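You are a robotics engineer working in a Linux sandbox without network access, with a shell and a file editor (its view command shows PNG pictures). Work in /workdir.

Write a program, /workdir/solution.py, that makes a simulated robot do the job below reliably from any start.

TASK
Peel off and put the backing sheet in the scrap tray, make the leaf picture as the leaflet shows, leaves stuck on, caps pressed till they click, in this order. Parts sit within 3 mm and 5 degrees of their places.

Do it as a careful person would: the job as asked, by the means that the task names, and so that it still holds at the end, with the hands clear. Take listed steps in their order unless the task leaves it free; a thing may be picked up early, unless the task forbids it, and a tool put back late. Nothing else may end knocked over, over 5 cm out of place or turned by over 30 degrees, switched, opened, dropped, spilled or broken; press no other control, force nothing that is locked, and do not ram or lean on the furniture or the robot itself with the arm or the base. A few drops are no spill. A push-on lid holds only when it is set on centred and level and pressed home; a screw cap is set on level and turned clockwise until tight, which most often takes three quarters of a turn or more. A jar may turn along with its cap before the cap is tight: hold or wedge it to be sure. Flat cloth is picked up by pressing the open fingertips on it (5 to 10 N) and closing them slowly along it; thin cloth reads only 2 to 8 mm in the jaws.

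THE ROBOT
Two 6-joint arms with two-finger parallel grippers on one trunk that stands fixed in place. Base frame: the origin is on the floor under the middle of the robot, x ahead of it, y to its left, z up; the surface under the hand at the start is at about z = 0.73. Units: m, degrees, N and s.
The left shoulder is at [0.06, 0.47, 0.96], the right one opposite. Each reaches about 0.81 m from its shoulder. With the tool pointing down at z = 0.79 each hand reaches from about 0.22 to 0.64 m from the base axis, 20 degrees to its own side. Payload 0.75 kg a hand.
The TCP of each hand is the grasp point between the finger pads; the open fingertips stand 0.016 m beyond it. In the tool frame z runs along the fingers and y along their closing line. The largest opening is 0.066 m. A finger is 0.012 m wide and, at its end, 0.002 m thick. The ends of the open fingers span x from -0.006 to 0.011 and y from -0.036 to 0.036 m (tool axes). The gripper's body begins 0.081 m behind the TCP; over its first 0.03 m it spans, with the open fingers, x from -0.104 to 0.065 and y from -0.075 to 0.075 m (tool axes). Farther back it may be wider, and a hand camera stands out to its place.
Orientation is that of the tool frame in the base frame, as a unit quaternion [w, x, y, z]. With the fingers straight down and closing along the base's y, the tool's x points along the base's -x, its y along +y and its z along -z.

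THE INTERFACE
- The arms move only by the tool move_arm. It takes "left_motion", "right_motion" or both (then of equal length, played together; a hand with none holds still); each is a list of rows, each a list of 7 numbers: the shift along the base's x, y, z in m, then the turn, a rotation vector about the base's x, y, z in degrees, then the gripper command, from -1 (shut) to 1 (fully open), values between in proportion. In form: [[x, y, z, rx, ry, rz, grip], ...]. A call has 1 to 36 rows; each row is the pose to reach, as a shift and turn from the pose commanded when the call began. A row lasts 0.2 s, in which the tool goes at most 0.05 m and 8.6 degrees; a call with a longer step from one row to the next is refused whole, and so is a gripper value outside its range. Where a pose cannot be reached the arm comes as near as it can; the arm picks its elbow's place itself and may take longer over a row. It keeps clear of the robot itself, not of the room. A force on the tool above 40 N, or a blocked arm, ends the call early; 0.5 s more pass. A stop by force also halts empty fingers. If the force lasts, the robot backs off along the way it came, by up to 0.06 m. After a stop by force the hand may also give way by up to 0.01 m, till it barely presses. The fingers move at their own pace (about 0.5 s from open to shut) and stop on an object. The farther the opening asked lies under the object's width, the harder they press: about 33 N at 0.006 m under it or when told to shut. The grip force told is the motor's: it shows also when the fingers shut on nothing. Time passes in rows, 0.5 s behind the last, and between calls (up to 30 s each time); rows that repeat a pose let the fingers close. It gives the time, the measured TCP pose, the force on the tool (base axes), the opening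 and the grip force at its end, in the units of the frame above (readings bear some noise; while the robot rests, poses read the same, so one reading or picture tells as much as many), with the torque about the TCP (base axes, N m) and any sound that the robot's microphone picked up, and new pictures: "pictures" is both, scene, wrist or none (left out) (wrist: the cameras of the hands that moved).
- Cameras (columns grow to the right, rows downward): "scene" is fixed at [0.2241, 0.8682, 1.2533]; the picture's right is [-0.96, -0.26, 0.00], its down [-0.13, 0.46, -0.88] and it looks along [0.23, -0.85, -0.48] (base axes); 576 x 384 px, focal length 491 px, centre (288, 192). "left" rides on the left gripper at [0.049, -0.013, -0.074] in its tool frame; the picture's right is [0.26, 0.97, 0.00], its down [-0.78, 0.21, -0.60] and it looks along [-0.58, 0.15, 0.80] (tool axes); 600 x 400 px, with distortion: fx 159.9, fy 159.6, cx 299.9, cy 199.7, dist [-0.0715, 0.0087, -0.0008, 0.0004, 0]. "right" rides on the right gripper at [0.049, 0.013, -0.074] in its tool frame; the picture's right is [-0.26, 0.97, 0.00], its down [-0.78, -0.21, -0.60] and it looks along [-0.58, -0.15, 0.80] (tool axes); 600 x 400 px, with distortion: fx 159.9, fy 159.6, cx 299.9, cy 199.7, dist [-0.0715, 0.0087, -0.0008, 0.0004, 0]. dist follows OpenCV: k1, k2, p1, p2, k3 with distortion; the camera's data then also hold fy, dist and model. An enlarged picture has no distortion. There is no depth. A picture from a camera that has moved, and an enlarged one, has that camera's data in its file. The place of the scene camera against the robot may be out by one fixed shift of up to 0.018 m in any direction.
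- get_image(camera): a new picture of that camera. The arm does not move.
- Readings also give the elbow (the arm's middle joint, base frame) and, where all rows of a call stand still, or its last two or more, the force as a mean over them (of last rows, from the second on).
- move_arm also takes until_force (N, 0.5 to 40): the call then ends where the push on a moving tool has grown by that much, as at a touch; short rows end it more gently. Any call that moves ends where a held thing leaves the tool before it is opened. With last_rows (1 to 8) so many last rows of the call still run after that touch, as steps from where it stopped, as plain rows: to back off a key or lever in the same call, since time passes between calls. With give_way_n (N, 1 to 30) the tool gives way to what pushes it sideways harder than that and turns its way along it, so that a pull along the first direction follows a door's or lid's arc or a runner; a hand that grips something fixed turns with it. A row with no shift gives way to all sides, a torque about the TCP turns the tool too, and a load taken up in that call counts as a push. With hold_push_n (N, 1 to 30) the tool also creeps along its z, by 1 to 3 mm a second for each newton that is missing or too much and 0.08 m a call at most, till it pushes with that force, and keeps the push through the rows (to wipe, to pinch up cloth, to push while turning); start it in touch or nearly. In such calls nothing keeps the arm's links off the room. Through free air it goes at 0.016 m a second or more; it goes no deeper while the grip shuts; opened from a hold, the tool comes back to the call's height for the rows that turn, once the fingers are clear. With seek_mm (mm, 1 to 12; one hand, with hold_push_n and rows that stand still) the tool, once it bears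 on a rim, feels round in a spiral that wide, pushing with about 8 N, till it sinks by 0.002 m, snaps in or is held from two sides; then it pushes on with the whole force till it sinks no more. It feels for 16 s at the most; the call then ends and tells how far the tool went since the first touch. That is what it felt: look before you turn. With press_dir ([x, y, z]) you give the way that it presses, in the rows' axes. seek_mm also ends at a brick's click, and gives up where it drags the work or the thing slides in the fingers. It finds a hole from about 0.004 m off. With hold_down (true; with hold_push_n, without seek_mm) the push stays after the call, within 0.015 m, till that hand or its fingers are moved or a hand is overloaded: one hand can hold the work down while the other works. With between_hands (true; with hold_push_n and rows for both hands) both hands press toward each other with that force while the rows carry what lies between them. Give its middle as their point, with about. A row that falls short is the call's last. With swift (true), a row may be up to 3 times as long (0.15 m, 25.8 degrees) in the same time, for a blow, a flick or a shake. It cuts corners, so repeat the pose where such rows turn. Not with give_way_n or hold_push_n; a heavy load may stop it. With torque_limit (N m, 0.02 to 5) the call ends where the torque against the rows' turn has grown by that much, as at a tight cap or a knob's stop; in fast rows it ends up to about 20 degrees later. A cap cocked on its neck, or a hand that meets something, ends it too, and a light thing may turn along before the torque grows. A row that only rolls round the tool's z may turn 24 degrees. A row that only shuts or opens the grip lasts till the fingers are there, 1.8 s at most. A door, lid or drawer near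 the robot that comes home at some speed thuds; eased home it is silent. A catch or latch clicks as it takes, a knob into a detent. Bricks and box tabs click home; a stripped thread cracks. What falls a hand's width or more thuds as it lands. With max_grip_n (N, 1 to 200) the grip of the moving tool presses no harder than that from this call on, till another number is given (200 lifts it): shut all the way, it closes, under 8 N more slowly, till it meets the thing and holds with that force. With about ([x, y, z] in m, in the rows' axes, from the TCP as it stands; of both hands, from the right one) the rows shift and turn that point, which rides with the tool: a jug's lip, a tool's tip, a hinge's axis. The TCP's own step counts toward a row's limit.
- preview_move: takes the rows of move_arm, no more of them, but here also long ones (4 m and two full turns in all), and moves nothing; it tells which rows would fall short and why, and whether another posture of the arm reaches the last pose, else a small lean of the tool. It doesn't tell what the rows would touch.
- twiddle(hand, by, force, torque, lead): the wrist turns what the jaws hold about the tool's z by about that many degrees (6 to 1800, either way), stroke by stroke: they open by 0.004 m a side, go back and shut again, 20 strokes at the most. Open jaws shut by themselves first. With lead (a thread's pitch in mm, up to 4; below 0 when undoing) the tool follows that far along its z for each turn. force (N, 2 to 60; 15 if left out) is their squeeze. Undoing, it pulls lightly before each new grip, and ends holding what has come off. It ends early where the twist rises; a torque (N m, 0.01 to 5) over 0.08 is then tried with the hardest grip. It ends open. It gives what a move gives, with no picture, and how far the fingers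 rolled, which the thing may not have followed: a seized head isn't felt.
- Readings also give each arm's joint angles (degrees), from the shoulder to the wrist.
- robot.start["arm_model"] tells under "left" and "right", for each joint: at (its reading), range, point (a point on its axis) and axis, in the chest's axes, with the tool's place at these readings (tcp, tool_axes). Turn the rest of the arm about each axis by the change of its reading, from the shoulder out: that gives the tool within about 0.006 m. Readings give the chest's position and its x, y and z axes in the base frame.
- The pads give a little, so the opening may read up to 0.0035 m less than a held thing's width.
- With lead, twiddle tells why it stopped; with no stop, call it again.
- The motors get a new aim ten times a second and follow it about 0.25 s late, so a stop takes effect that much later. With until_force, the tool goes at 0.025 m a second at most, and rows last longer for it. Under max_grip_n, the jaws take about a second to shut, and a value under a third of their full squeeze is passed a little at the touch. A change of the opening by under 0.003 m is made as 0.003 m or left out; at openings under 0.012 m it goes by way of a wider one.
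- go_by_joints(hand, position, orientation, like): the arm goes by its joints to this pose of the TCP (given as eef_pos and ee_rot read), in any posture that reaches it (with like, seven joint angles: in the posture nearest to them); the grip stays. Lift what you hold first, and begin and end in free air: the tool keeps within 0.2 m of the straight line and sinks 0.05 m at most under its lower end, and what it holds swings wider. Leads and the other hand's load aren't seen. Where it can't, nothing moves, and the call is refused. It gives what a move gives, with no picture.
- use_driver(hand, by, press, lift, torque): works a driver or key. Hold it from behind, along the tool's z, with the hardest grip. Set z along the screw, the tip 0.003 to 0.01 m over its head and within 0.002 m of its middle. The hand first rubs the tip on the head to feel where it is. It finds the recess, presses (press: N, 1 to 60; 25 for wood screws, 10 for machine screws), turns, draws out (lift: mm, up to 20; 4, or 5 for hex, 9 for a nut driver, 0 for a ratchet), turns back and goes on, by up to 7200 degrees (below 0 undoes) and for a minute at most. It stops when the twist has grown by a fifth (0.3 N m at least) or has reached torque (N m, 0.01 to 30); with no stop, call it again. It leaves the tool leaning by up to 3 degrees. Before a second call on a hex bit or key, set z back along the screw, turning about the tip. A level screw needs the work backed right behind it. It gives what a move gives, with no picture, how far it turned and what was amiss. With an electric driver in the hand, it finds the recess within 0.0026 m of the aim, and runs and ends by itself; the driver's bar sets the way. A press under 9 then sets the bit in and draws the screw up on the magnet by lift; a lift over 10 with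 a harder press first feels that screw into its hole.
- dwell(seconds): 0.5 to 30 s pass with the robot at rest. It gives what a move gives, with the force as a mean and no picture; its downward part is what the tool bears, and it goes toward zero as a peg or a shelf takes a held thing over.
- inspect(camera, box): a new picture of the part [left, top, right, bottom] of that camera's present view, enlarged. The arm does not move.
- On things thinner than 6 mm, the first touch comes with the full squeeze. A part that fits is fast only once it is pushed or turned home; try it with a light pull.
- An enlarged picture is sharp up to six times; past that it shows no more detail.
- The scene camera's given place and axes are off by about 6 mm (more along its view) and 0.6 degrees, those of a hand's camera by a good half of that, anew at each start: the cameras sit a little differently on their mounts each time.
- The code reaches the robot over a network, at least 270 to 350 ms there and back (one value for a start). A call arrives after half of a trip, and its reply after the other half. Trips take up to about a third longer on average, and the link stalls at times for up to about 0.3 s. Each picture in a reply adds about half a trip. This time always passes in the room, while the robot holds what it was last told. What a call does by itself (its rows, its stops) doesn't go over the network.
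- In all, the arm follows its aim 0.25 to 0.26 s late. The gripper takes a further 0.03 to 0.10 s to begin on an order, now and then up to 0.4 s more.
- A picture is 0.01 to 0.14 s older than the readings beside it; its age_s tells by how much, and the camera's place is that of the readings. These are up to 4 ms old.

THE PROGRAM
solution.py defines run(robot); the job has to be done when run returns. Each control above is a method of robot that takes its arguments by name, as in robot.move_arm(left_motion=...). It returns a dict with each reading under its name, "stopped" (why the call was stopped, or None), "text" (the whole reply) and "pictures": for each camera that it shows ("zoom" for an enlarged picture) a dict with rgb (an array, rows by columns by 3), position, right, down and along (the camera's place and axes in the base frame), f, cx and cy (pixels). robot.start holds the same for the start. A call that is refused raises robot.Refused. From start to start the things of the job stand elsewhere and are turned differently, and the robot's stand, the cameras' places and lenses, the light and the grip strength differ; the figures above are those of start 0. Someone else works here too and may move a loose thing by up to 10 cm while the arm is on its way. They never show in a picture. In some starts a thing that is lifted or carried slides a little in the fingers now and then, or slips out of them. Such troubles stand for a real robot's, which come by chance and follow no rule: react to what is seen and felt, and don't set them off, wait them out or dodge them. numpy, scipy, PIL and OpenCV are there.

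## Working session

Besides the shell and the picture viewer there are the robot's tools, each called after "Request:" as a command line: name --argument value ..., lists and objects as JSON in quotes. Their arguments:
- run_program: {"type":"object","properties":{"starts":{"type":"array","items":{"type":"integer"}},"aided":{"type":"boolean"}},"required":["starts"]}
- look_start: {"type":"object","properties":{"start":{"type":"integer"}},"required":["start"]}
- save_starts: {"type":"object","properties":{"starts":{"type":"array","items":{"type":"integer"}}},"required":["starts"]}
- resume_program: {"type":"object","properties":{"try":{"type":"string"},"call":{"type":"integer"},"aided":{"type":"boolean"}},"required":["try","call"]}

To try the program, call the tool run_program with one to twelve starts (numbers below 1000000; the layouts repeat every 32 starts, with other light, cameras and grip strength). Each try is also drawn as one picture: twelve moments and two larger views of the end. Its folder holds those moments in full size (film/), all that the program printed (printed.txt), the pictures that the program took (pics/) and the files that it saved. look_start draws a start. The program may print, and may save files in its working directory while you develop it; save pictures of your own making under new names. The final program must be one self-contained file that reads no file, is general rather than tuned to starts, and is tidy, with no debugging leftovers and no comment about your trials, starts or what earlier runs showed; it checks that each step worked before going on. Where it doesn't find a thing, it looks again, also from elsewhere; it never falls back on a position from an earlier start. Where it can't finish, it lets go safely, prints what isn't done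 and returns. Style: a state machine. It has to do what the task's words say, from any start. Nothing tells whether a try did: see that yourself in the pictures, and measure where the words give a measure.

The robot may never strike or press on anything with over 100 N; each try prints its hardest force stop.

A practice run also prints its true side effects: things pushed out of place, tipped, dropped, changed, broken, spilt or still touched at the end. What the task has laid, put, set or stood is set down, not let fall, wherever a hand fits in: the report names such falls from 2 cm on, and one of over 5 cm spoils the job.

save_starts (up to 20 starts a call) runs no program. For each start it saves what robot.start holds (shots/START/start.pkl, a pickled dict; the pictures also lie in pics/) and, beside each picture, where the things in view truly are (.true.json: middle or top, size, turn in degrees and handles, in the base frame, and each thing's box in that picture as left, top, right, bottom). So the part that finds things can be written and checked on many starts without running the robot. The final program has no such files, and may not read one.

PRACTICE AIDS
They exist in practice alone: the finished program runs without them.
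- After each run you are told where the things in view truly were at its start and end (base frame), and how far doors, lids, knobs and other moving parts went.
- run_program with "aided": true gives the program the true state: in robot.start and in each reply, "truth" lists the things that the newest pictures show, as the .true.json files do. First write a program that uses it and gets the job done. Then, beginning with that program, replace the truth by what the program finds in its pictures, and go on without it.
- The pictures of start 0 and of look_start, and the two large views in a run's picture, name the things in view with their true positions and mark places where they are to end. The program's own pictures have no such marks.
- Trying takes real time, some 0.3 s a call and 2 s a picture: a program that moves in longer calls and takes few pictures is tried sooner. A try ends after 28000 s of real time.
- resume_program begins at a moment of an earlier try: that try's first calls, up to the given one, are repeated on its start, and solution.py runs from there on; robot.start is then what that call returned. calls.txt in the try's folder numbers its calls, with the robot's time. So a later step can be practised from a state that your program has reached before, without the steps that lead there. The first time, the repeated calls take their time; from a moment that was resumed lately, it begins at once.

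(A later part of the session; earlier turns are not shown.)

View /tmp/m.png

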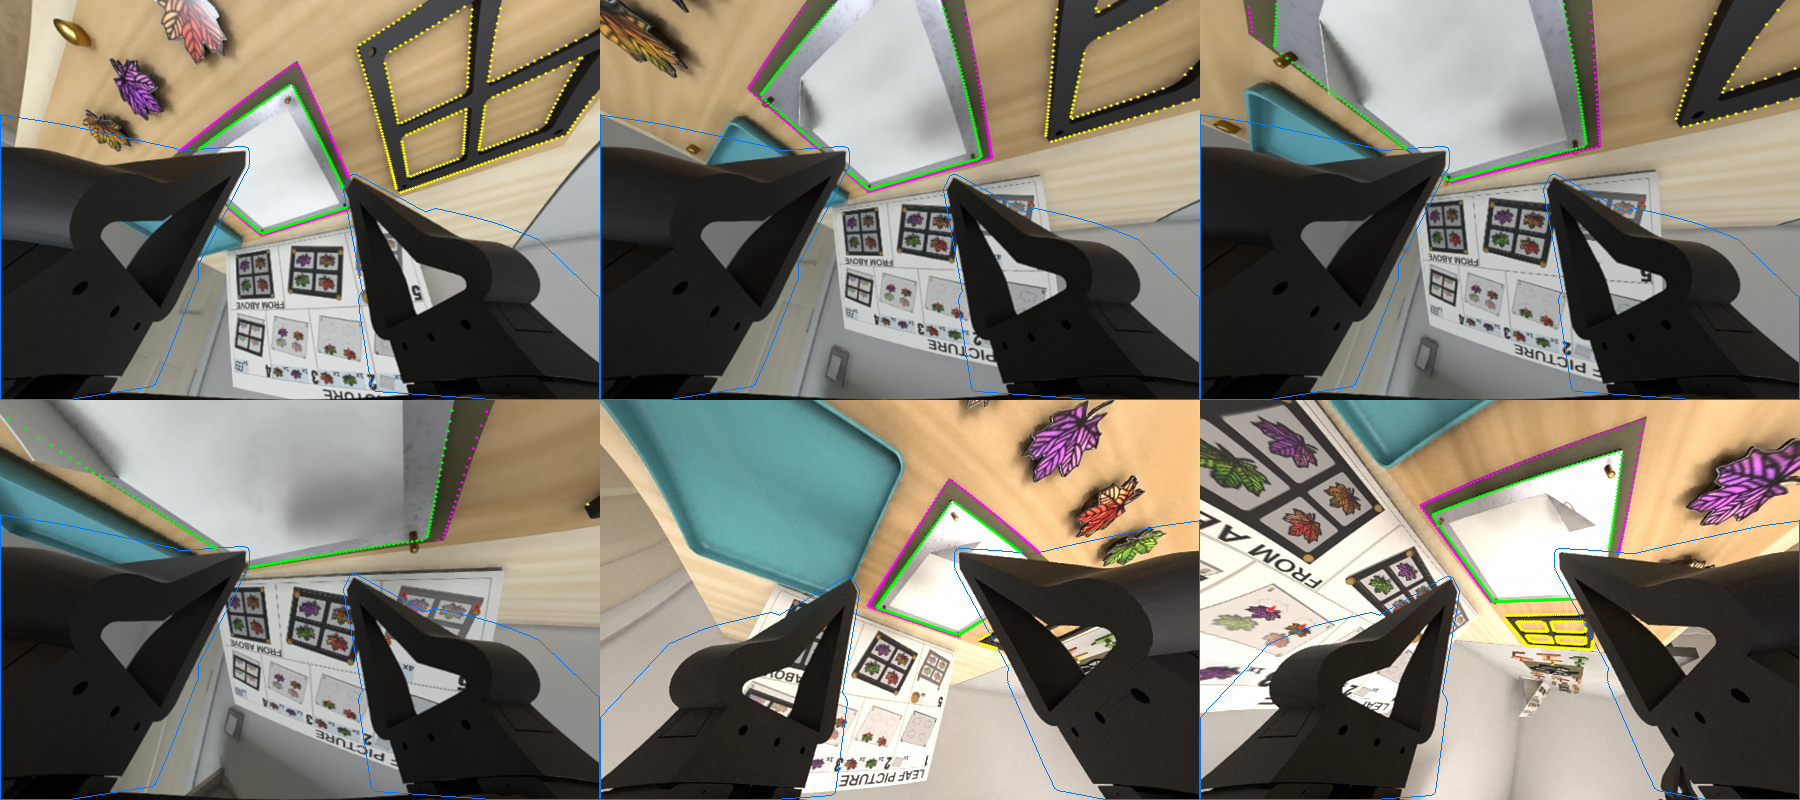

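```bash
cd /workdir; ls; ls runs; wc -l src/*.py *.py; cat src/a_geom.py src/b_vision.py
```

```text
__pycache__
dev.py
dev2.py
exp.py
fing.py
lab.py
masks.pkl
mont.py
pics
runs
shots
solution.py
src
start0
t1.py
tab.py
trk.py
vis.py
002_start1
004_start0
005_start1
006_start1
006_start6
006_start7
007_start1
008_start1
009_start1
010_start1
  129 src/a_geom.py
  212 src/b_vision.py
  114 src/c_parts.py
   64 dev.py
   58 dev2.py
   28 exp.py
   70 fing.py
   21 lab.py
   12 mont.py
  150 solution.py
   23 t1.py
   13 tab.py
   51 trk.py
   40 vis.py
  985 total
import cv2
import numpy as np
from scipy.ndimage import gaussian_filter1d
from scipy.spatial.transform import Rotation

MM = 0.001
DEG = np.pi / 180
UP = np.array([0.0, 0.0, 1.0])


# ---------------------------------------------------------------- geometry

def turn(vector):
    """Rotation matrix of a rotation vector (radians)."""
    return cv2.Rodrigues(np.asarray(vector, float))[0]


def turn_of(matrix):
    return Rotation.from_matrix(matrix).as_rotvec()


def unit(v):
    v = np.asarray(v, float)
    return v / np.maximum(np.linalg.norm(v, axis=-1, keepdims=True), 1e-12)


def norm(v):
    return float(np.linalg.norm(v))


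def wrap(angle, period=2 * np.pi):
    return (angle + period / 2) % period - period / 2


def bearing(v):
    return float(np.arctan2(v[1], v[0]))


def along(angle):
    return np.array([np.cos(angle), np.sin(angle), 0.0])


class Pose:
    """A place and an orientation; a @ b composes, pose(points) transforms."""

    def __init__(self, p=(0, 0, 0), R=None):
        self.p = np.array(p, float)
        self.R = np.eye(3) if R is None else np.array(R, float)

    @staticmethod
    def flat(x, y, z, yaw=0.0):
        return Pose((x, y, z), turn(UP * yaw))

    def __matmul__(self, other):
        return Pose(self.p + self.R @ other.p, self.R @ other.R)

    def __call__(self, points):
        return np.asarray(points, float) @ self.R.T + self.p

    def __sub__(self, other):
        """The shift and turn, in outer axes, that bring other here."""
        return np.r_[self.p - other.p, turn_of(self.R @ other.R.T)]

    def inverse(self):
        return Pose(-self.R.T @ self.p, self.R.T)

    def moved(self, twist):
        return Pose(self.p + twist[:3], turn(twist[3:]) @ self.R)

    def shifted(self, shift):
        return Pose(self.p + shift, self.R)

    def raised(self, height):
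        return self.shifted(UP * height)

    @property
    def yaw(self):
        return bearing(self.R[:, 0])

    @property
    def lean(self):
        """Angle between the z axis and the vertical."""
        return float(np.arccos(np.clip(self.R[2, 2], -1, 1)))


# ---------------------------------------------------------------- the arm

SHOULDER = {"left": np.array([0.06, 0.47, 0.96]), "right": np.array([0.06, -0.47, 0.96])}
UPPER_ARM = np.array([0.06, 0.0, 0.3])
FOREARM = 0.3
HAND_LENGTH = 0.1998
POINTING_DOWN = np.diag([-1.0, 1.0, -1.0])


def tool_axes(heading, tilt=0.0):
    """Fingers down, closing line level, then leaning by tilt toward heading."""
    return turn(UP * heading) @ turn([0, -tilt, 0]) @ POINTING_DOWN


def wrist_of(pose):
    return pose.p - HAND_LENGTH * pose.R[:, 2]


def joints_of(side, pose):
    """Waist, shoulder, elbow and the three wrist angles that give a tool pose."""
    w = wrist_of(pose) - SHOULDER[side]
    upper = norm(UPPER_ARM)
    span = np.clip(norm(w), 0.05, upper + FOREARM - 1e-7)
    line = np.arctan2(np.hypot(w[0], w[1]), w[2])
    at_shoulder = np.arccos((upper ** 2 + span ** 2 - FOREARM ** 2) / (2 * upper * span))
    at_wrist = np.arccos((FOREARM ** 2 + span ** 2 - upper ** 2) / (2 * FOREARM * span))
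    shoulder = line - at_shoulder - np.arctan2(UPPER_ARM[0], UPPER_ARM[2])
    forearm = line + at_wrist
    m = (turn(UP * bearing(w)) @ turn([0, forearm, 0])).T @ pose.R
    return np.array([bearing(w), shoulder, forearm - shoulder, np.arctan2(m[1, 2], m[0, 2]),
                     np.arccos(np.clip(m[2, 2], -1, 1)), np.arctan2(m[2, 1], -m[2, 0])])


def chain_of(side, q):
    """Tool pose at the joint angles q, and the twist of the tool per radian of each joint."""
    axes = ([0, 0, 1], [0, 1, 0], [0, 1, 0], [0, 0, 1], [0, 1, 0], [0, 0, 1])
    links = ([0, 0, 0], UPPER_ARM, [0, 0, FOREARM], [0, 0, 0], [0, 0, 0], [0, 0, HAND_LENGTH])
    pose, hinges = Pose(SHOULDER[side]), []
    for angle, axis, link in zip(q, axes, links):
        hinges.append((pose.p, pose.R @ axis))
        pose = pose @ Pose(R=turn(np.multiply(axis, angle))) @ Pose(link)
    return pose, np.array([np.r_[np.cross(a, pose.p - p), a] for p, a in hinges]).T


# ---------------------------------------------------------------- pictures

class View:
    """One picture with its lens; pose is the camera's (x right, y down, z along)."""

    def __init__(self, picture, pose=None):
        self.rgb = picture["rgb"]
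        self.colour = self.rgb.astype(np.float32)
        self.focal = np.array([picture["f"], picture.get("fy", picture["f"])], float)
        self.centre = np.array([picture["cx"], picture["cy"]], float) - 0.5
        self.dist = np.array(picture.get("dist", np.zeros(5)), float)
        self.size = np.array(self.rgb.shape[1::-1])
        u, _, v = np.linalg.svd(np.array([picture["right"], picture["down"], picture["along"]]).T)
        self.told = Pose(picture["position"], u @ v)
        self.pose = pose or self.told
        self.hidden = np.zeros(self.rgb.shape[:2], np.uint8)

    def _bend(self, x, y):
        k1, k2, p1, p2, k3 = self.dist
        r2 = x * x + y * y
        return (1 + r2 * (k1 + r2 * (k2 + r2 * k3)), 2 * p1 * x * y + p2 * (r2 + 2 * x * x),
                p1 * (r2 + 2 * y * y) + 2 * p2 * x * y)

    def pixels_of(self, local):
        """Pixels of points given in the camera's own frame."""
        z = np.maximum(local[..., 2], np.maximum(np.hypot(local[..., 0], local[..., 1]) / 3.2, 1e-6))
        x, y = local[..., 0] / z, local[..., 1] / z
        k, dx, dy = self._bend(x, y)
        return np.stack([x * k + dx, y * k + dy], -1) * self.focal + self.centre

    def project(self, points):
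        return self.pixels_of(self.pose.inverse()(points))

    def rays(self, pixels):
        seen = (np.asarray(pixels, float) - self.centre) / self.focal
        x, y = seen[..., 0], seen[..., 1]
        for _ in range(25):
            k, dx, dy = self._bend(x, y)
            x, y = (seen[..., 0] - dx) / k, (seen[..., 1] - dy) / k
        return np.stack([x, y, np.ones_like(x)], -1) @ self.pose.R.T

    def on_level(self, pixels, z):
        rays = self.rays(pixels)
        return self.pose.p + rays * ((z - self.pose.p[2]) / np.minimum(rays[..., 2:], -1e-3))

    def shows(self, pixels, margin=3):
        ok = np.all((pixels >= margin) & (pixels <= self.size - 1 - margin), axis=-1)
        at = np.clip(pixels, 0, self.size - 1).astype(int)
        return ok & (self.hidden[at[..., 1], at[..., 0]] == 0)

    def sample(self, pixels):
        at = pixels.astype(np.float32)
        return cv2.remap(self.colour, at[..., 0], at[..., 1], cv2.INTER_LINEAR, borderMode=cv2.BORDER_REPLICATE)

    def hide(self, corners, margin=0.002):
        """Masks the convex body with these corners."""
        local = self.pose.inverse()(corners)
        steps = np.linspace(0, 1, 7)[:, None, None, None]
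        pixels = self.pixels_of(local[:, None] * steps + local[None] * (1 - steps)).reshape(-1, 2)
        hull = cv2.convexHull(np.clip(pixels, -3000, 3000).astype(np.int32))
        cv2.fillConvexPoly(self.hidden, hull, 1)
        width = 2 * margin * self.focal[0] / max(np.linalg.norm(local, axis=1).mean(), 0.08)
        cv2.polylines(self.hidden, [hull], True, 1, max(1, int(width)))


class Edges:
    """Points on a body's visible edges, with their direction and outward side.

    The colour, weighted by contrast, grows outward across the edge."""

    def __init__(self, points, tangents, outward, contrast):
        self.points = np.asarray(points, float).reshape(-1, 3)
        self.tangents, self.outward, self.contrast = (
            np.broadcast_to(np.asarray(a, float), self.points.shape) for a in (tangents, outward, contrast))

    def parts(self):
        return self.points, self.tangents, self.outward, self.contrast

    def __add__(self, other):
        return Edges(*(np.vstack(pair) for pair in zip(self.parts(), other.parts())))

    def __getitem__(self, keep):
        return Edges(*(a[keep] for a in self.parts()))

    def placed(self, pose):
        return Edges(pose(self.points), self.tangents @ pose.R.T, self.outward @ pose.R.T, self.contrast)


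class Body:
    """Something with a pose to be fitted; spread holds the twists (columns) of one standard deviation.

    shape(eye) gives its edges, in its own frame, as they are seen from eye."""

    def __init__(self, pose, spread=None, shape=None):
        self.pose = pose
        self.spread = np.zeros((6, 0)) if spread is None else spread
        self.shape = shape
        self.support = 0.0
        self.in_sight = 0

    @property
    def match(self):
        """The share of the edges in sight that were found."""
        return self.support / max(self.in_sight, 1)

    @property
    def doubt(self):
        """Standard deviation of each of the six coordinates."""
        return np.linalg.norm(self.spread, axis=1)


def spread_of(shift=0.0, angle=0.0):
    """Spread with independent shifts along and turns about the outer axes."""
    sigma = np.r_[np.broadcast_to(shift, 3), np.broadcast_to(angle, 3)]
    return np.diag(sigma)[:, sigma > 0]


def lying(shift, yaw):
    return spread_of((shift, shift, 0), (0, 0, yaw))


def edge_candidates(view, pixels, normals, contrast, reach):
    """The four best steps in colour along each normal: their offsets (pixels) and strengths (0 to 1)."""
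    offsets = np.arange(-reach - 3, reach + 3.01, 0.5)
    line = pixels[:, None] + offsets[:, None] * normals[:, None]
    aside = 1.2 * np.c_[-normals[:, 1], normals[:, 0]][:, None]
    colours = (view.sample(line - aside) + view.sample(line) + view.sample(line + aside)) / 3
    slope = gaussian_filter1d(colours, 1.8, axis=1, order=1)
    step = 6 * (slope * contrast[:, None]).sum(-1)
    strength = (6 * slope / (gaussian_filter1d(colours, 3.0, axis=1) + 12) * contrast[:, None]).sum(-1)
    before, here, after = step[:, 5:-7], step[:, 6:-6], step[:, 7:-5]
    peak = (here >= before) & (here > after) & (here > 4) & view.shows(line[:, 6:-6], 1)
    where = offsets[6:-6] + 0.25 * (before - after) / np.minimum(before - 2 * here + after, -1e-6)
    strength = np.where(peak & (strength[:, 6:-6] > 0.08), strength[:, 6:-6], 0)
    best = np.argsort(-strength, axis=1)[:, :4]
    strength = np.take_along_axis(strength, best, 1)
    strength = np.minimum(strength / np.maximum(0.3, 0.6 * strength[:, :1]), 1)
    return np.take_along_axis(where, best, 1), strength


def fit_edges(views, bodies, carrier=None, tries=24):
    """Moves the bodies, and the carrier of the cameras, till their edges lie on those in the views.

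    Their poses and spreads are the prior and become the result. Returns the coordinates of the
    carrier's correction along its prior spread, and their covariance."""
    carrier = carrier or Body(Pose())
    everyone = [carrier] + list(bodies)
    priors = [b.pose for b in everyone]
    mounts = [carrier.pose.inverse() @ v.pose for v in views]
    ends = np.cumsum([0] + [b.spread.shape[1] for b in everyone])
    slots = [slice(a, b) for a, b in zip(ends, ends[1:])]
    z, covariance = np.zeros(ends[-1]), np.eye(ends[-1])
    rng = np.random.default_rng(0)

    def place():
        for body, prior, slot in zip(everyone, priors, slots):
            body.pose = prior.moved(body.spread @ z[slot])
        for view, mount in zip(views, mounts):
            view.pose = carrier.pose @ mount

    def measure(view, index, narrowing):
        body = everyone[index]
        edges = body.shape(body.pose.inverse()(view.pose.p)).placed(body.pose)
        local = view.pose.inverse()(edges.points)
        edges = edges[(local[:, 2] > 0.01) & view.shows(view.pixels_of(local))]
        if len(edges.points) == 0:
            return None
        pixels = view.project(edges.points)
        per_metre = np.stack([view.project(edges.points + 1e-5 * e) - pixels for e in np.eye(3)], -1) / 1e-5
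        tangents = unit(np.einsum("nij,nj->ni", per_metre, edges.tangents))
        normals = np.c_[tangents[:, 1], -tangents[:, 0]]
        normals *= np.sign(np.einsum("ni,nij,nj->n", normals, per_metre, edges.outward) + 1e-12)[:, None]
        pull = np.einsum("ni,nij->nj", normals, per_metre)
        rows = np.zeros((len(pixels), len(z)))
        for who, sign in ((0, -1), (index, 1)):
            arm = edges.points - everyone[who].pose.p
            rows[:, slots[who]] = sign * np.c_[pull, np.cross(arm, pull)] @ everyone[who].spread
        reach = np.clip(2.5 * narrowing * np.linalg.norm(rows, axis=1), 3, 70)
        where, strength = edge_candidates(view, pixels, normals, edges.contrast, int(reach.max()))
        strength = strength * (np.abs(where) <= reach[:, None])
        grain = np.full(len(pixels), np.clip(view.focal[0] / 700, 0.7, 1.3))
        return rows, where, strength, reach, grain, np.full(len(pixels), index)

    for narrowing in (1.0, 0.25, 0.0):
        found = [measure(v, i, narrowing) for v in views for i in range(1, len(everyone))]
        found = [f for f in found if f]
        if not found:
            break
        rows, where, strength, reach, grain, owner = (np.concatenate(a) for a in zip(*found))
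        each = np.arange(len(rows))

        def descend(step):
            for share in (1 / 3, 1 / 4, 1 / 6, 1 / 9, 1 / 14, 1 / 24, 0, 0):
                scale = np.maximum(reach * share, grain)
                fits = strength / (1 + ((where - (rows @ step)[:, None]) / scale[:, None]) ** 2) ** 2
                pick = fits.argmax(1)
                weighted = rows.T * (fits[each, pick] / scale ** 2 / 2)
                information = weighted @ rows + np.eye(len(z))
                step = np.linalg.solve(information, weighted @ where[each, pick] - z)
            return fits[each, pick].sum() - 0.5 * (z + step) @ (z + step), step, information, fits[each, pick]

        starts = [np.zeros(len(z))] + [0.9 * rng.normal(size=len(z)) for _ in range(tries * (narrowing == 1))]
        _, step, information, fits = max((descend(s) for s in starts), key=lambda result: result[0])
        z, covariance = z + step, np.linalg.inv(information)
        place()
        for index, body in enumerate(everyone):
            body.support, body.in_sight = float(fits[owner == index].sum()), int((owner == index).sum())
    for body, slot in zip(everyone, slots):
        body.spread = body.spread @ np.linalg.cholesky(covariance[slot, slot])
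    return z[slots[0]], covariance[slots[0], slots[0]]
```

```bash
cd /workdir; cat src/c_parts.py lab.py t1.py; cat dev.py dev2.py exp.py
```

```text
# ---------------------------------------------------------------- the parts

DARK_INSIDE = np.array([0.4, 0.4, 0.2])
FOIL_INSIDE = np.array([0.4, 0.0, -1.0])
MAT_INSIDE = np.array([0.9, 0.1, 0.0])

TABLE_Z = 0.730
BOARD_Z = 0.739
MAT_HALF = 0.104
PANEL_Z = 0.746
PANEL_HALF = 0.092
PANEL_THICK = 0.006
PIN_AT = 0.083
PIN_RADIUS = 0.0023
PIN_HEIGHT = 0.015
FRAME_THICK = 0.008
BAR_HALF = 0.006
WINDOW_HALF = 0.035
WINDOW_AT = BAR_HALF + WINDOW_HALF
CORNERS = np.array([(1, 1), (1, -1), (-1, 1), (-1, -1)], float)

FINGER_TIP = np.array([0.0034, 0.0, 0.016])
TIP_HALF = 0.0048


def square_edges(half, z, contrast, step=0.004, corner=0.003, centre=(0, 0)):
    run = np.linspace(corner - half, half - corner, int(2 * (half - corner) / step) + 1)[:, None]
    sides = [Edges(np.r_[centre, z] + half * along(a) + run * along(a + np.pi / 2), along(a + np.pi / 2), along(a),
                   contrast) for a in np.arange(4) * np.pi / 2]
    return sum(sides[1:], sides[0])


def crossing(points, eye, z):
    """Where the lines of sight through the points cross the level z."""
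    drop = points[:, 2:] - eye[2]
    return (eye + (points - eye) * (z - eye[2]) / np.where(np.abs(drop) < 1e-6, -1e-6, drop))[:, :2]


def silhouette(edges, eye, thick, solid):
    """The outline of a plate against its ground, from the edges of its top face (at z = 0)."""
    facing = ((eye - edges.points) * edges.outward).sum(1) > 0
    points = edges.points - UP * thick * facing[:, None]
    clear = np.ones(len(points), bool)
    for depth in (0, thick / 2, thick):
        clear &= ~solid(crossing(points + 0.0007 * edges.outward, eye, -depth))
    return Edges(points, edges.tangents, edges.outward, edges.contrast)[clear]


def rod_edges(foot, radius, heights, eye, contrast):
    """The two sides of an upright rod."""
    toward = (eye - foot) * [1, 1, 0]
    half_turn = np.arccos(min(radius / max(norm(toward), 1e-6), 1))
    sides = [Edges(foot + radius * along(a) + np.outer(heights, UP), UP, along(a), contrast)
             for a in bearing(toward) + np.array([half_turn, -half_turn])]
    return sides[0] + sides[1]


def mat_shape(eye):
    """The mat under the panel; its origin lies on the panel's top when the panel is in its place."""
    edges = square_edges(MAT_HALF, -PANEL_THICK - 0.0004, MAT_INSIDE)
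    return edges[np.abs(crossing(edges.points, eye, 0)).max(1) > PANEL_HALF + 0.004]


def panel_shape(eye):
    return square_edges(PANEL_HALF, 0, FOIL_INSIDE, 0.003)


def frame_solid(xy):
    return (np.abs(xy).max(1) < PANEL_HALF) & (np.abs(np.abs(xy) - WINDOW_AT).max(1) > WINDOW_HALF)


def frame_outline():
    edges = square_edges(PANEL_HALF, 0, DARK_INSIDE)
    for corner in CORNERS:
        window = square_edges(WINDOW_HALF, 0, DARK_INSIDE, corner=0.006, centre=corner * WINDOW_AT)
        edges += Edges(window.points, window.tangents, -window.outward, DARK_INSIDE)
    return edges


FRAME_OUTLINE = frame_outline()


def frame_shape(eye):
    """The frame; its origin is the middle of its top."""
    return silhouette(FRAME_OUTLINE, eye, FRAME_THICK, frame_solid)


def finger_shape(gap):
    """The edges of both fingertips that stand against the background, in the tool frame."""
    front, back = FINGER_TIP + [TIP_HALF, gap / 2, 0], FINGER_TIP + [-TIP_HALF, gap / 2, 0]
    lines = ((front, back - front, (0, -1, 1), np.linspace(0.2, 0.8, 6)),
             (back, 0.03 * np.array([-0.345, 0.093, -1]), (-0.5, -1, 0), np.linspace(0.1, 1, 12)),
             (front + [0, 0.0022, 0], 0.03 * np.array([0.207, 0.424, -1]), (1, 0.5, 0.5), np.linspace(0.08, 0.8, 12)))
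    edges = [Edges((start + np.outer(shares, run)) * mirror, unit(run) * mirror, unit(outward) * mirror, DARK_INSIDE)
             for start, run, outward, shares in lines for mirror in ([1, 1, 1], [1, -1, 1])]
    return lambda eye: sum(edges[1:], edges[0])


def finger_solids(gap):
    """Convex pieces that cover both fingers, in the tool frame."""
    blade = [(0.0082, 0, 0.016), (0.0082, 0.0022, 0.016), (-0.0014, 0, 0.016), (-0.0014, 0.0022, 0.016),
             (0.0215, 0.003, -0.046), (0.0215, 0.029, -0.046), (-0.023, 0.006, -0.046), (-0.023, 0.029, -0.046)]
    root = [(x, y, z) for x, z in ((0.018, -0.033), (0.0275, -0.038), (0.031, -0.048), (0.022, -0.072),
                                   (-0.028, -0.072), (-0.022, -0.043)) for y in (0.003, 0.03)]
    return [(np.array(piece) + [0, gap / 2, 0]) * [1, side, 1] for piece in (blade, root) for side in (1, -1)]


def nominal_mount(side):
    s = 1 if side == "left" else -1
    u, _, v = np.linalg.svd(np.array([[0.2564 * s, 0.9666, 0], [-0.7758, 0.2056 * s, -0.5966],
                                      [-0.5765, 0.1533 * s, 0.8025]]).T)
    return Pose((0.0486, -0.0129 * s, -0.074), u @ v)


import glob,pickle,json,time
for _f in sorted(glob.glob('/workdir/src/[a-y]_*.py')): exec(compile(open(_f).read(),_f,'exec'))
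from PIL import Image
np.set_printoptions(precision=2,suppress=True,linewidth=200)
def readpose(r,h):
    q=r[h+'_ee_rot']; return Pose(r[h+'_eef_pos'],Rotation.from_quat([*q[1:],q[0]]).as_matrix())
def show(view,bodies=(),hid=True,k=1):
    im=view.rgb.copy()
    if hid:
        cs,_=cv2.findContours(view.hidden,cv2.RETR_LIST,cv2.CHAIN_APPROX_SIMPLE); cv2.drawContours(im,cs,-1,(0,120,255))
    if k!=1: im=cv2.resize(im,None,fx=k,fy=k,interpolation=cv2.INTER_CUBIC)
    for b,col in zip(bodies,[(255,0,255),(0,255,0),(255,255,0),(0,255,255),(255,0,0)]*3):
        e=b.shape(b.pose.inverse()(view.pose.p)).placed(b.pose); uv=view.project(e.points)
        for u in (uv[view.shows(uv)]+0.5)*k-0.5: cv2.circle(im,(int(u[0]*8+.5),int(u[1]*8+.5)),7,col,-1,cv2.LINE_AA,3)
    return im
def sheet(ims,cols=3,out='/tmp/m.png',scale=1):
    ims=[cv2.resize(i,None,fx=scale,fy=scale,interpolation=cv2.INTER_AREA) if scale!=1 else i for i in ims]
    h=max(i.shape[0] for i in ims); w=max(i.shape[1] for i in ims); M=np.zeros((h*-(-len(ims)//cols),w*cols,3),np.uint8)
    for k,i in enumerate(ims): M[k//cols*h:,k%cols*w:][:i.shape[0],:i.shape[1]]=i
    Image.fromarray(M).save(out)
def tw(x): return np.r_[x[:3]*1e3,x[3:]/DEG]
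from lab import *
ims=[];OUT=[]
for s in (1,6,7):
  log=pickle.load(open(f'runs/006_start{s}/log.pkl','rb')); mount={}
  F=[(r,last) for tag,r,last in log if tag=='fing']
  for h,fs in (('left',F[:3]),('right',F[4:7])):
    c=Body(nominal_mount(h),spread_of(.003,.004))
    for r,last in fs:
        v=View(r['pictures']['zoom'],c.pose); b=Body(Pose(),None,finger_shape(last[h+'_finger_gap'])); fit_edges([v],[b],c)
    mount[h]=c.pose; print(s,h,tw(c.pose-nominal_mount(h)),b.match)
  for tag,r,last in log:
    h=tag[:-1]
    if h not in mount: continue
    v=View(r['pictures'][h]); read=v.told@nominal_mount(h).inverse(); v.pose=read@mount[h]
    for f in finger_solids(0.066): v.hide(read(f))
    hand=Body(read,spread_of(.006,3*DEG)); P=Pose.flat(.51,.022,.746)
    B=[Body(P,None,mat_shape),Body(P,None,panel_shape),Body(Pose.flat(.51,.272,.747,2*DEG),None,frame_shape)]
    t=time.time(); fit_edges([v],B,hand)
    if s==1: print(s,tag,tw(hand.pose-read),tw(hand.doubt),[(round(b.match,2),b.in_sight) for b in B],round(time.time()-t,2))
    OUT.append((s,h,read.p,read.R,hand.pose-read,hand.spread,np.array(r[h+'_contact_force'])))
    if s==1: ims.append(show(v,B))
pickle.dump(OUT,open('/tmp/cal.pkl','wb'))
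sheet([ims[i] for i in (0,1,4,5,8,11)])
import numpy as np, pickle, os
from scipy.spatial.transform import Rotation as Rot
SH={'left':np.array([0.06,0.47,0.96]),'right':np.array([0.06,-0.47,0.96])}
def q2R(q): return Rot.from_quat([q[1],q[2],q[3],q[0]]).as_matrix()
def R2q(R):
    x,y,z,w=Rot.from_matrix(R).as_quat(); return [float(w),float(x),float(y),float(z)]
DOWN=np.diag([-1.,1,-1])
def ori(head,tilt,roll=0):
    """fingers lean by tilt toward heading; roll about vertical relative to heading"""
    return (Rot.from_euler('z',head,degrees=True)*Rot.from_euler('y',-tilt,degrees=True)*Rot.from_euler('z',roll,degrees=True)).as_matrix()@DOWN
def radial(h,p): return np.degrees(np.arctan2(p[1]-SH[h][1],p[0]-SH[h][0]))
def reach(h,p,R): return np.linalg.norm(np.array(p)-0.2*R[:,2]-SH[h])
class D:
    def __init__(s,robot,cmd=None):
        s.r=robot; s.last=robot.start; s.log=[]
        s.cmd={h:(np.array(s.last[h+'_eef_pos']),q2R(s.last[h+'_ee_rot'])) for h in SH}
        s.g={h:(1 if s.last[h+'_finger_gap']>0.06 else -1) for h in SH}
    def pose(s,h): return np.array(s.last[h+'_eef_pos']),q2R(s.last[h+'_ee_rot'])
    def rep(s,h,tag=''):
        p,R=s.pose(h); r=s.last
        extra=[l for l in r['text'].split('\n') if not l.startswith(('left_','right_','chest','time_s','left joints','right joints'))]
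        print(file=open('out.txt','a'),*(tag,h,'t',r['time_s'],'pos',np.round(p,4),'err',np.round((p-s.cmd[h][0])*1000,1),'rerr',np.round(Rot.from_matrix(R@s.cmd[h][1].T).as_rotvec(degrees=True),1),'F',r[h+'_contact_force'],'gap',r[h+'_finger_gap'],r[h+'_grasp_force'],'q',r[h+'_joint angles'],r['stopped'] or '',extra or ''))
    def go(s,h,p,R,grip=None,v=0.04,w=7,hold=0,tag='',**kw):
        p=np.array(p,float); p0,R0=s.cmd[h]
        if grip is not None: s.g[h]=grip
        d=p-p0; rv=Rot.from_matrix(R@R0.T).as_rotvec(degrees=True)
        n=max(1,int(np.ceil(max(np.linalg.norm(d)/v,np.linalg.norm(rv)/w))))
        rows=[list(map(float,np.r_[d*k/n,rv*k/n,s.g[h]])) for k in range(1,n+1)]
        rows+= [rows[-1]]*hold
        s.last=s.r.move_arm(**{h+'_motion':rows},**kw); s.cmd[h]=(p,R); s.rep(h,tag); s.keep(tag,s.last); return s.last
    def joints(s,h,p,R,tag='',**kw):
        s.last=s.r.go_by_joints(hand=h,position=list(map(float,p)),orientation=R2q(R),**kw); s.cmd[h]=(np.array(p,float),R); s.rep(h,tag)
    def keep(s,tag,r):
        if r.get('pictures'):
            s.log.append((tag,r,dict(s.last)))
    def pic(s,cam,tag=''):
        r=s.r.get_image(camera=cam); s.keep(tag,r); return r['pictures'][cam]
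    def zoom(s,cam,box,tag=''):
        r=s.r.inspect(camera=cam,box=[int(b) for b in box]); s.keep(tag,r); return r['pictures']['zoom']
    def zoomat(s,cam,P,size,tag='',view=None):
        if cam=='scene': c=s.r.start['pictures']['scene'] if view is None else view; W,H=576,384
        else:
            p,R=s.pose(cam); sg=1 if cam=='left' else -1
            al=np.array([-0.579,0.15*sg,0.80]); al/=np.linalg.norm(al)
            ri=np.array([0.257*sg,0.966,0]); ri-=al*(ri@al); ri/=np.linalg.norm(ri)
            c=dict(position=p+R@np.array([0.049,-0.013*sg,-0.074]),right=R@ri,along=R@al,down=R@np.cross(al,ri),f=159.9,cx=300,cy=200); W,H=600,400
        d=np.array(P)-c['position']; z=d@c['along']; x=d@c['right']/z; y=d@c['down']/z
        if cam!='scene':
            r2=x*x+y*y; k=1-0.0715*r2+0.0087*r2*r2; x*=k;y*=k
        u=c['cx']+c['f']*x; v=c['cy']+c['f']*y; hh=min(max(size/2*c['f']/z,H/12),H/2); hw=hh*1.5
        u=np.clip(u,hw,W-hw); v=np.clip(v,hh,H-hh)
        return s.zoom(cam,[u-hw,v-hh,u+hw,v+hh],tag)
    def save(s,name='log.pkl'):
        pickle.dump(s.log,open(name,'wb'))
UP=np.hypot(0.06,0.3); UA=np.arctan2(0.06,0.3); HL=0.1998
def ik(h,p,R):
    w=np.asarray(p)-HL*R[:,2]-SH[h]; psi=np.arctan2(w[1],w[0]); r=np.hypot(w[0],w[1]); d=min(np.linalg.norm(w),UP+0.3-1e-7)
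    g=np.arctan2(r,w[2]); a=np.arccos((UP**2+d*d-0.09)/(2*UP*d)); b=np.arccos((0.09+d*d-UP**2)/(0.6*d))
    q2=g-a-UA; phi=g+b
    e=Rot.from_matrix(Rot.from_euler('ZY',[psi,phi]).as_matrix().T@R).as_euler('ZYZ')
    return np.array([psi,q2,phi-q2,*e])
def fk(h,q):
    A=Rot.from_euler('ZY',[q[0],q[1]]); B=Rot.from_euler('ZY',[q[0],q[1]+q[2]]); R=(B*Rot.from_euler('ZYZ',q[3:])).as_matrix()
    return SH[h]+A.apply([0.06,0,0.3])+B.apply([0,0,0.3])+HL*R[:,2],R
import sys; sys.path.insert(0,'/workdir')
from trk import *
MASKS=pickle.load(open('/workdir/masks.pkl','rb'))
G=[0.00819,-0.00143,0,0.00219,0.207,0.424,0.345,0.093]
def fmodel(gap,n=12,L=0.03):
    xa,xb,y0,t,ka,ky,kb,kby=G; P=[];T=[];N=[]; zt=0.016
    for sg in (1,-1):
        y=gap/2+y0
        def seg(a,b,nn,lo,hi,k):
            a=np.array(a)*[1,sg,1];b=np.array(b)*[1,sg,1]; u=np.linspace(lo,hi,k)[:,None]
            P.append(a+(b-a)*u);T.append(np.tile(b-a,(k,1))/np.linalg.norm(b-a));N.append(np.tile(np.array(nn)*[1,sg,1],(k,1)))
        seg((xa,y,zt),(xb,y,zt),(0,-0.7,0.7),0.2,0.8,6)
        seg((xb,y,zt),(xb-kb*L,y+kby*L,zt-L),(-0.5,-1,0),0.1,1,n)
        seg((xa,y+t,zt),(xa+ka*L,y+t+ky*L,zt-L),(1,0.5,0.5),0.08,0.8,n)
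    return np.vstack(P),np.vstack(T),np.vstack(N)
def nom(h):
    s=1 if h=='left' else -1
    u,_,v=np.linalg.svd(np.array([[0.2564*s,0.9666,0],[-0.7758,0.2056*s,-0.5966],[-0.5765,0.1533*s,0.8025]]).T)
    return np.array([0.0486,-0.0129*s,-0.074]),u@v
BAND=np.radians([0.35,1.4,0.55,0.5,0.5,0.8])
def pr(*a): print(*a,file=open('out.txt','a'))
class D2(D):
    def __init__(s,robot,P):
        super().__init__(robot); s.P=np.array(P); s.corr={h:(np.zeros(3),np.eye(3)) for h in SH}; s.mount={h:nom(h) for h in SH}; s.dir={h:np.zeros(6) for h in SH}
    def calib(s,h):
        c=Cam(s.zoom(h,[210,100,390,220],'fing')); c.p,c.R=nom(h); P,T,N=fmodel(s.last[h+'_finger_gap'])
        c2,x,sc,n,rms,C=fit(c,P,T,N,np.full((len(P),3),1/3),np.array([.003]*3+[.004]*3),Rs=(40,10,3))
        s.mount[h]=(c2.p,c2.R); pr('mount',h,np.round(x*1e3,1),sc,n,rms)
    def true(s,h):
        p,R=s.pose(h); return p+s.corr[h][0],s.corr[h][1]@R
    def toread(s,h,p,R): return np.array(p)-s.corr[h][0],s.corr[h][1].T@R
    def cam(s,h,pic):
        c=Cam(pic); p,R=s.true(h); c.p=p+R@s.mount[h][0]; c.R=R@s.mount[h][1]; return c
    def fix(s,h,first=False,M=None):
        c=s.cam(h,s.pic(h,'fix')); M=M or panel_model(s.P); tcp=s.true(h)[0]
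        c2,x,sc,n,rms,C=fit(c,*M,np.array([.008]*3+[.06]*3) if first else np.array([.003]*3+[.02]*3),MASKS[h],center=tcp,Rs=(24,8,3) if first else (8,3))
        s.corr[h]=(s.corr[h][0]+x[:3],Rot.from_rotvec(x[3:]).as_matrix()@s.corr[h][1])
        pr('fix',h,np.round(x[:3]*1e3,1),np.round(np.degrees(x[3:]),1),'corr',np.round(s.corr[h][0]*1e3,1),int(sc),n,round(rms,2))
    def go(s,h,p,R,**kw):
        q0=ik(h,*s.cmd[h]); r=super().go(h,p,R,**kw); dq=ik(h,p,R)-q0
        s.dir[h]=np.where(abs(dq)>BAND,np.sign(dq),s.dir[h]); return r
    def tgo(s,h,p,R,**kw): return s.go(h,*s.toread(h,p,R),**kw)
    def settle(s,h,p,R,tol=0.0007,n=10):
        pt,Rt=s.toread(h,p,R); qt=ik(h,pt,Rt); es=[]
        for k in range(n):
            pm,Rm=s.pose(h); e=qt-ik(h,pm,Rm); es.append(round(float(np.linalg.norm(pt-pm))*1e3,1))
            if np.linalg.norm(pt-pm)<tol and np.degrees(Rot.from_matrix(Rt@Rm.T).magnitude())<0.6: break
            act=abs(e)>np.radians([.04,.05,.05,.15,.1,.25]); sg=np.sign(e)
            dq=np.where(act,0.8*e+0.6*BAND*(sg-s.dir[h])/2,0); nd=np.where(act,sg,s.dir[h])
            s.go(h,*fk(h,ik(h,*s.cmd[h])+dq),tag='   settle'); s.dir[h]=nd
        pr('settle',es)
    def state(s): pickle.dump((s.cmd,s.g,s.corr,s.mount,s.dir),open('state_%07.1f.pkl'%s.last['time_s'],'wb'))
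    def restore(s,f): s.cmd,s.g,s.corr,s.mount,s.dir=pickle.load(open(f,'rb'))
TIP=np.array([0.0034,0,0.016])
def tru(r,*names):
    T=r.get('truth') or []
    if isinstance(T,dict): T=T.get('things',T)
    return [(t['name'][:7],t['centre'],t['yaw'],t['tilt']) for t in T if 'centre' in t and any(n in t['name'] for n in names)]
def run(robot):
    P=np.array([0.51,0.022,0.746]); d=D2(robot,P); h='right'
    p=[0.20,0.50,1.05]; d.go('left',[0.3,0.55,1.0],ori(20,0))
    p=[0.38,-0.2,0.86]; d.go(h,p,ori(0,0)); d.calib(h)
    R=ori(-45,0); tab=P+[-0.0558,-0.0558,0]
    d.go(h,tab+[0,0,0.10],R,grip=0); d.fix(h,True)
    d.zoomat('scene',tab+[0,0,0.015],0.06,'tab'); d.zoomat(h,tab+[0,0,0.015],0.08,'tab')
    d.tgo(h,tab+[0,0,0.06],R); d.fix(h)
    p=tab+[0,0,0.010]-R@TIP
    d.tgo(h,p,R); d.settle(h,p,R); d.fix(h); d.settle(h,p,R)
    d.go(h,*d.cmd[h],grip=-1,hold=2,pictures='scene',tag='shut'); pr(tru(d.last,'back','foil'))
    p0,R0=d.cmd[h]
    for k in range(1,9):
        d.go(h,p0+[0,0,0.003*k],R0,tag='peel',pictures='scene');  pr(tru(d.last,'back','foil'))
    d.tgo(h,p+[0,0,0.05],R)
    d.tgo(h,p+[0,-0.245,0.05],R,pictures='both'); pr(tru(d.last,'back','foil'))
    d.tgo(h,p+[0,-0.245,0.012],R,pictures='scene'); pr(tru(d.last,'back','foil'))
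    d.settle(h,p+[0,-0.245,-0.001],R,0.002); pr(tru(robot.get_image(camera='scene'),'back'))
    d.go(h,*d.cmd[h],grip=-0.5,hold=2,pictures='scene'); pr(tru(d.last,'back','foil'))
    d.tgo(h,p+[0,-0.245,0.12],R,pictures='scene'); pr(tru(d.last,'back','foil'))
    d.go(h,[0.3,-0.45,0.95],ori(0,0),grip=1)
    h='left'; d.go(h,[0.38,0.2,0.87],ori(0,0)); d.calib(h); d.state()
    for k,(p,R) in enumerate([([0.50,0.04,0.88],ori(-45,20,45)),([0.52,0.06,0.84],ori(-45,22,45)),([0.48,0.06,0.88],ori(-45,10,0)),([0.50,0.13,0.86],ori(-45,5,-40))]):
        d.go(h,p,R); d.fix(h,k==0); d.zoomat(h,P,0.24,'panel')
        for a in (1,-1):
            for b in (1,-1): d.zoomat(h,P+[0.041*a,0.041*b,0],0.10,'outline')
    d.go(h,[0.3,0.55,1.0],ori(20,0)); d.zoomat('scene',P,0.17,'panel')
    d.state(); d.save()
```

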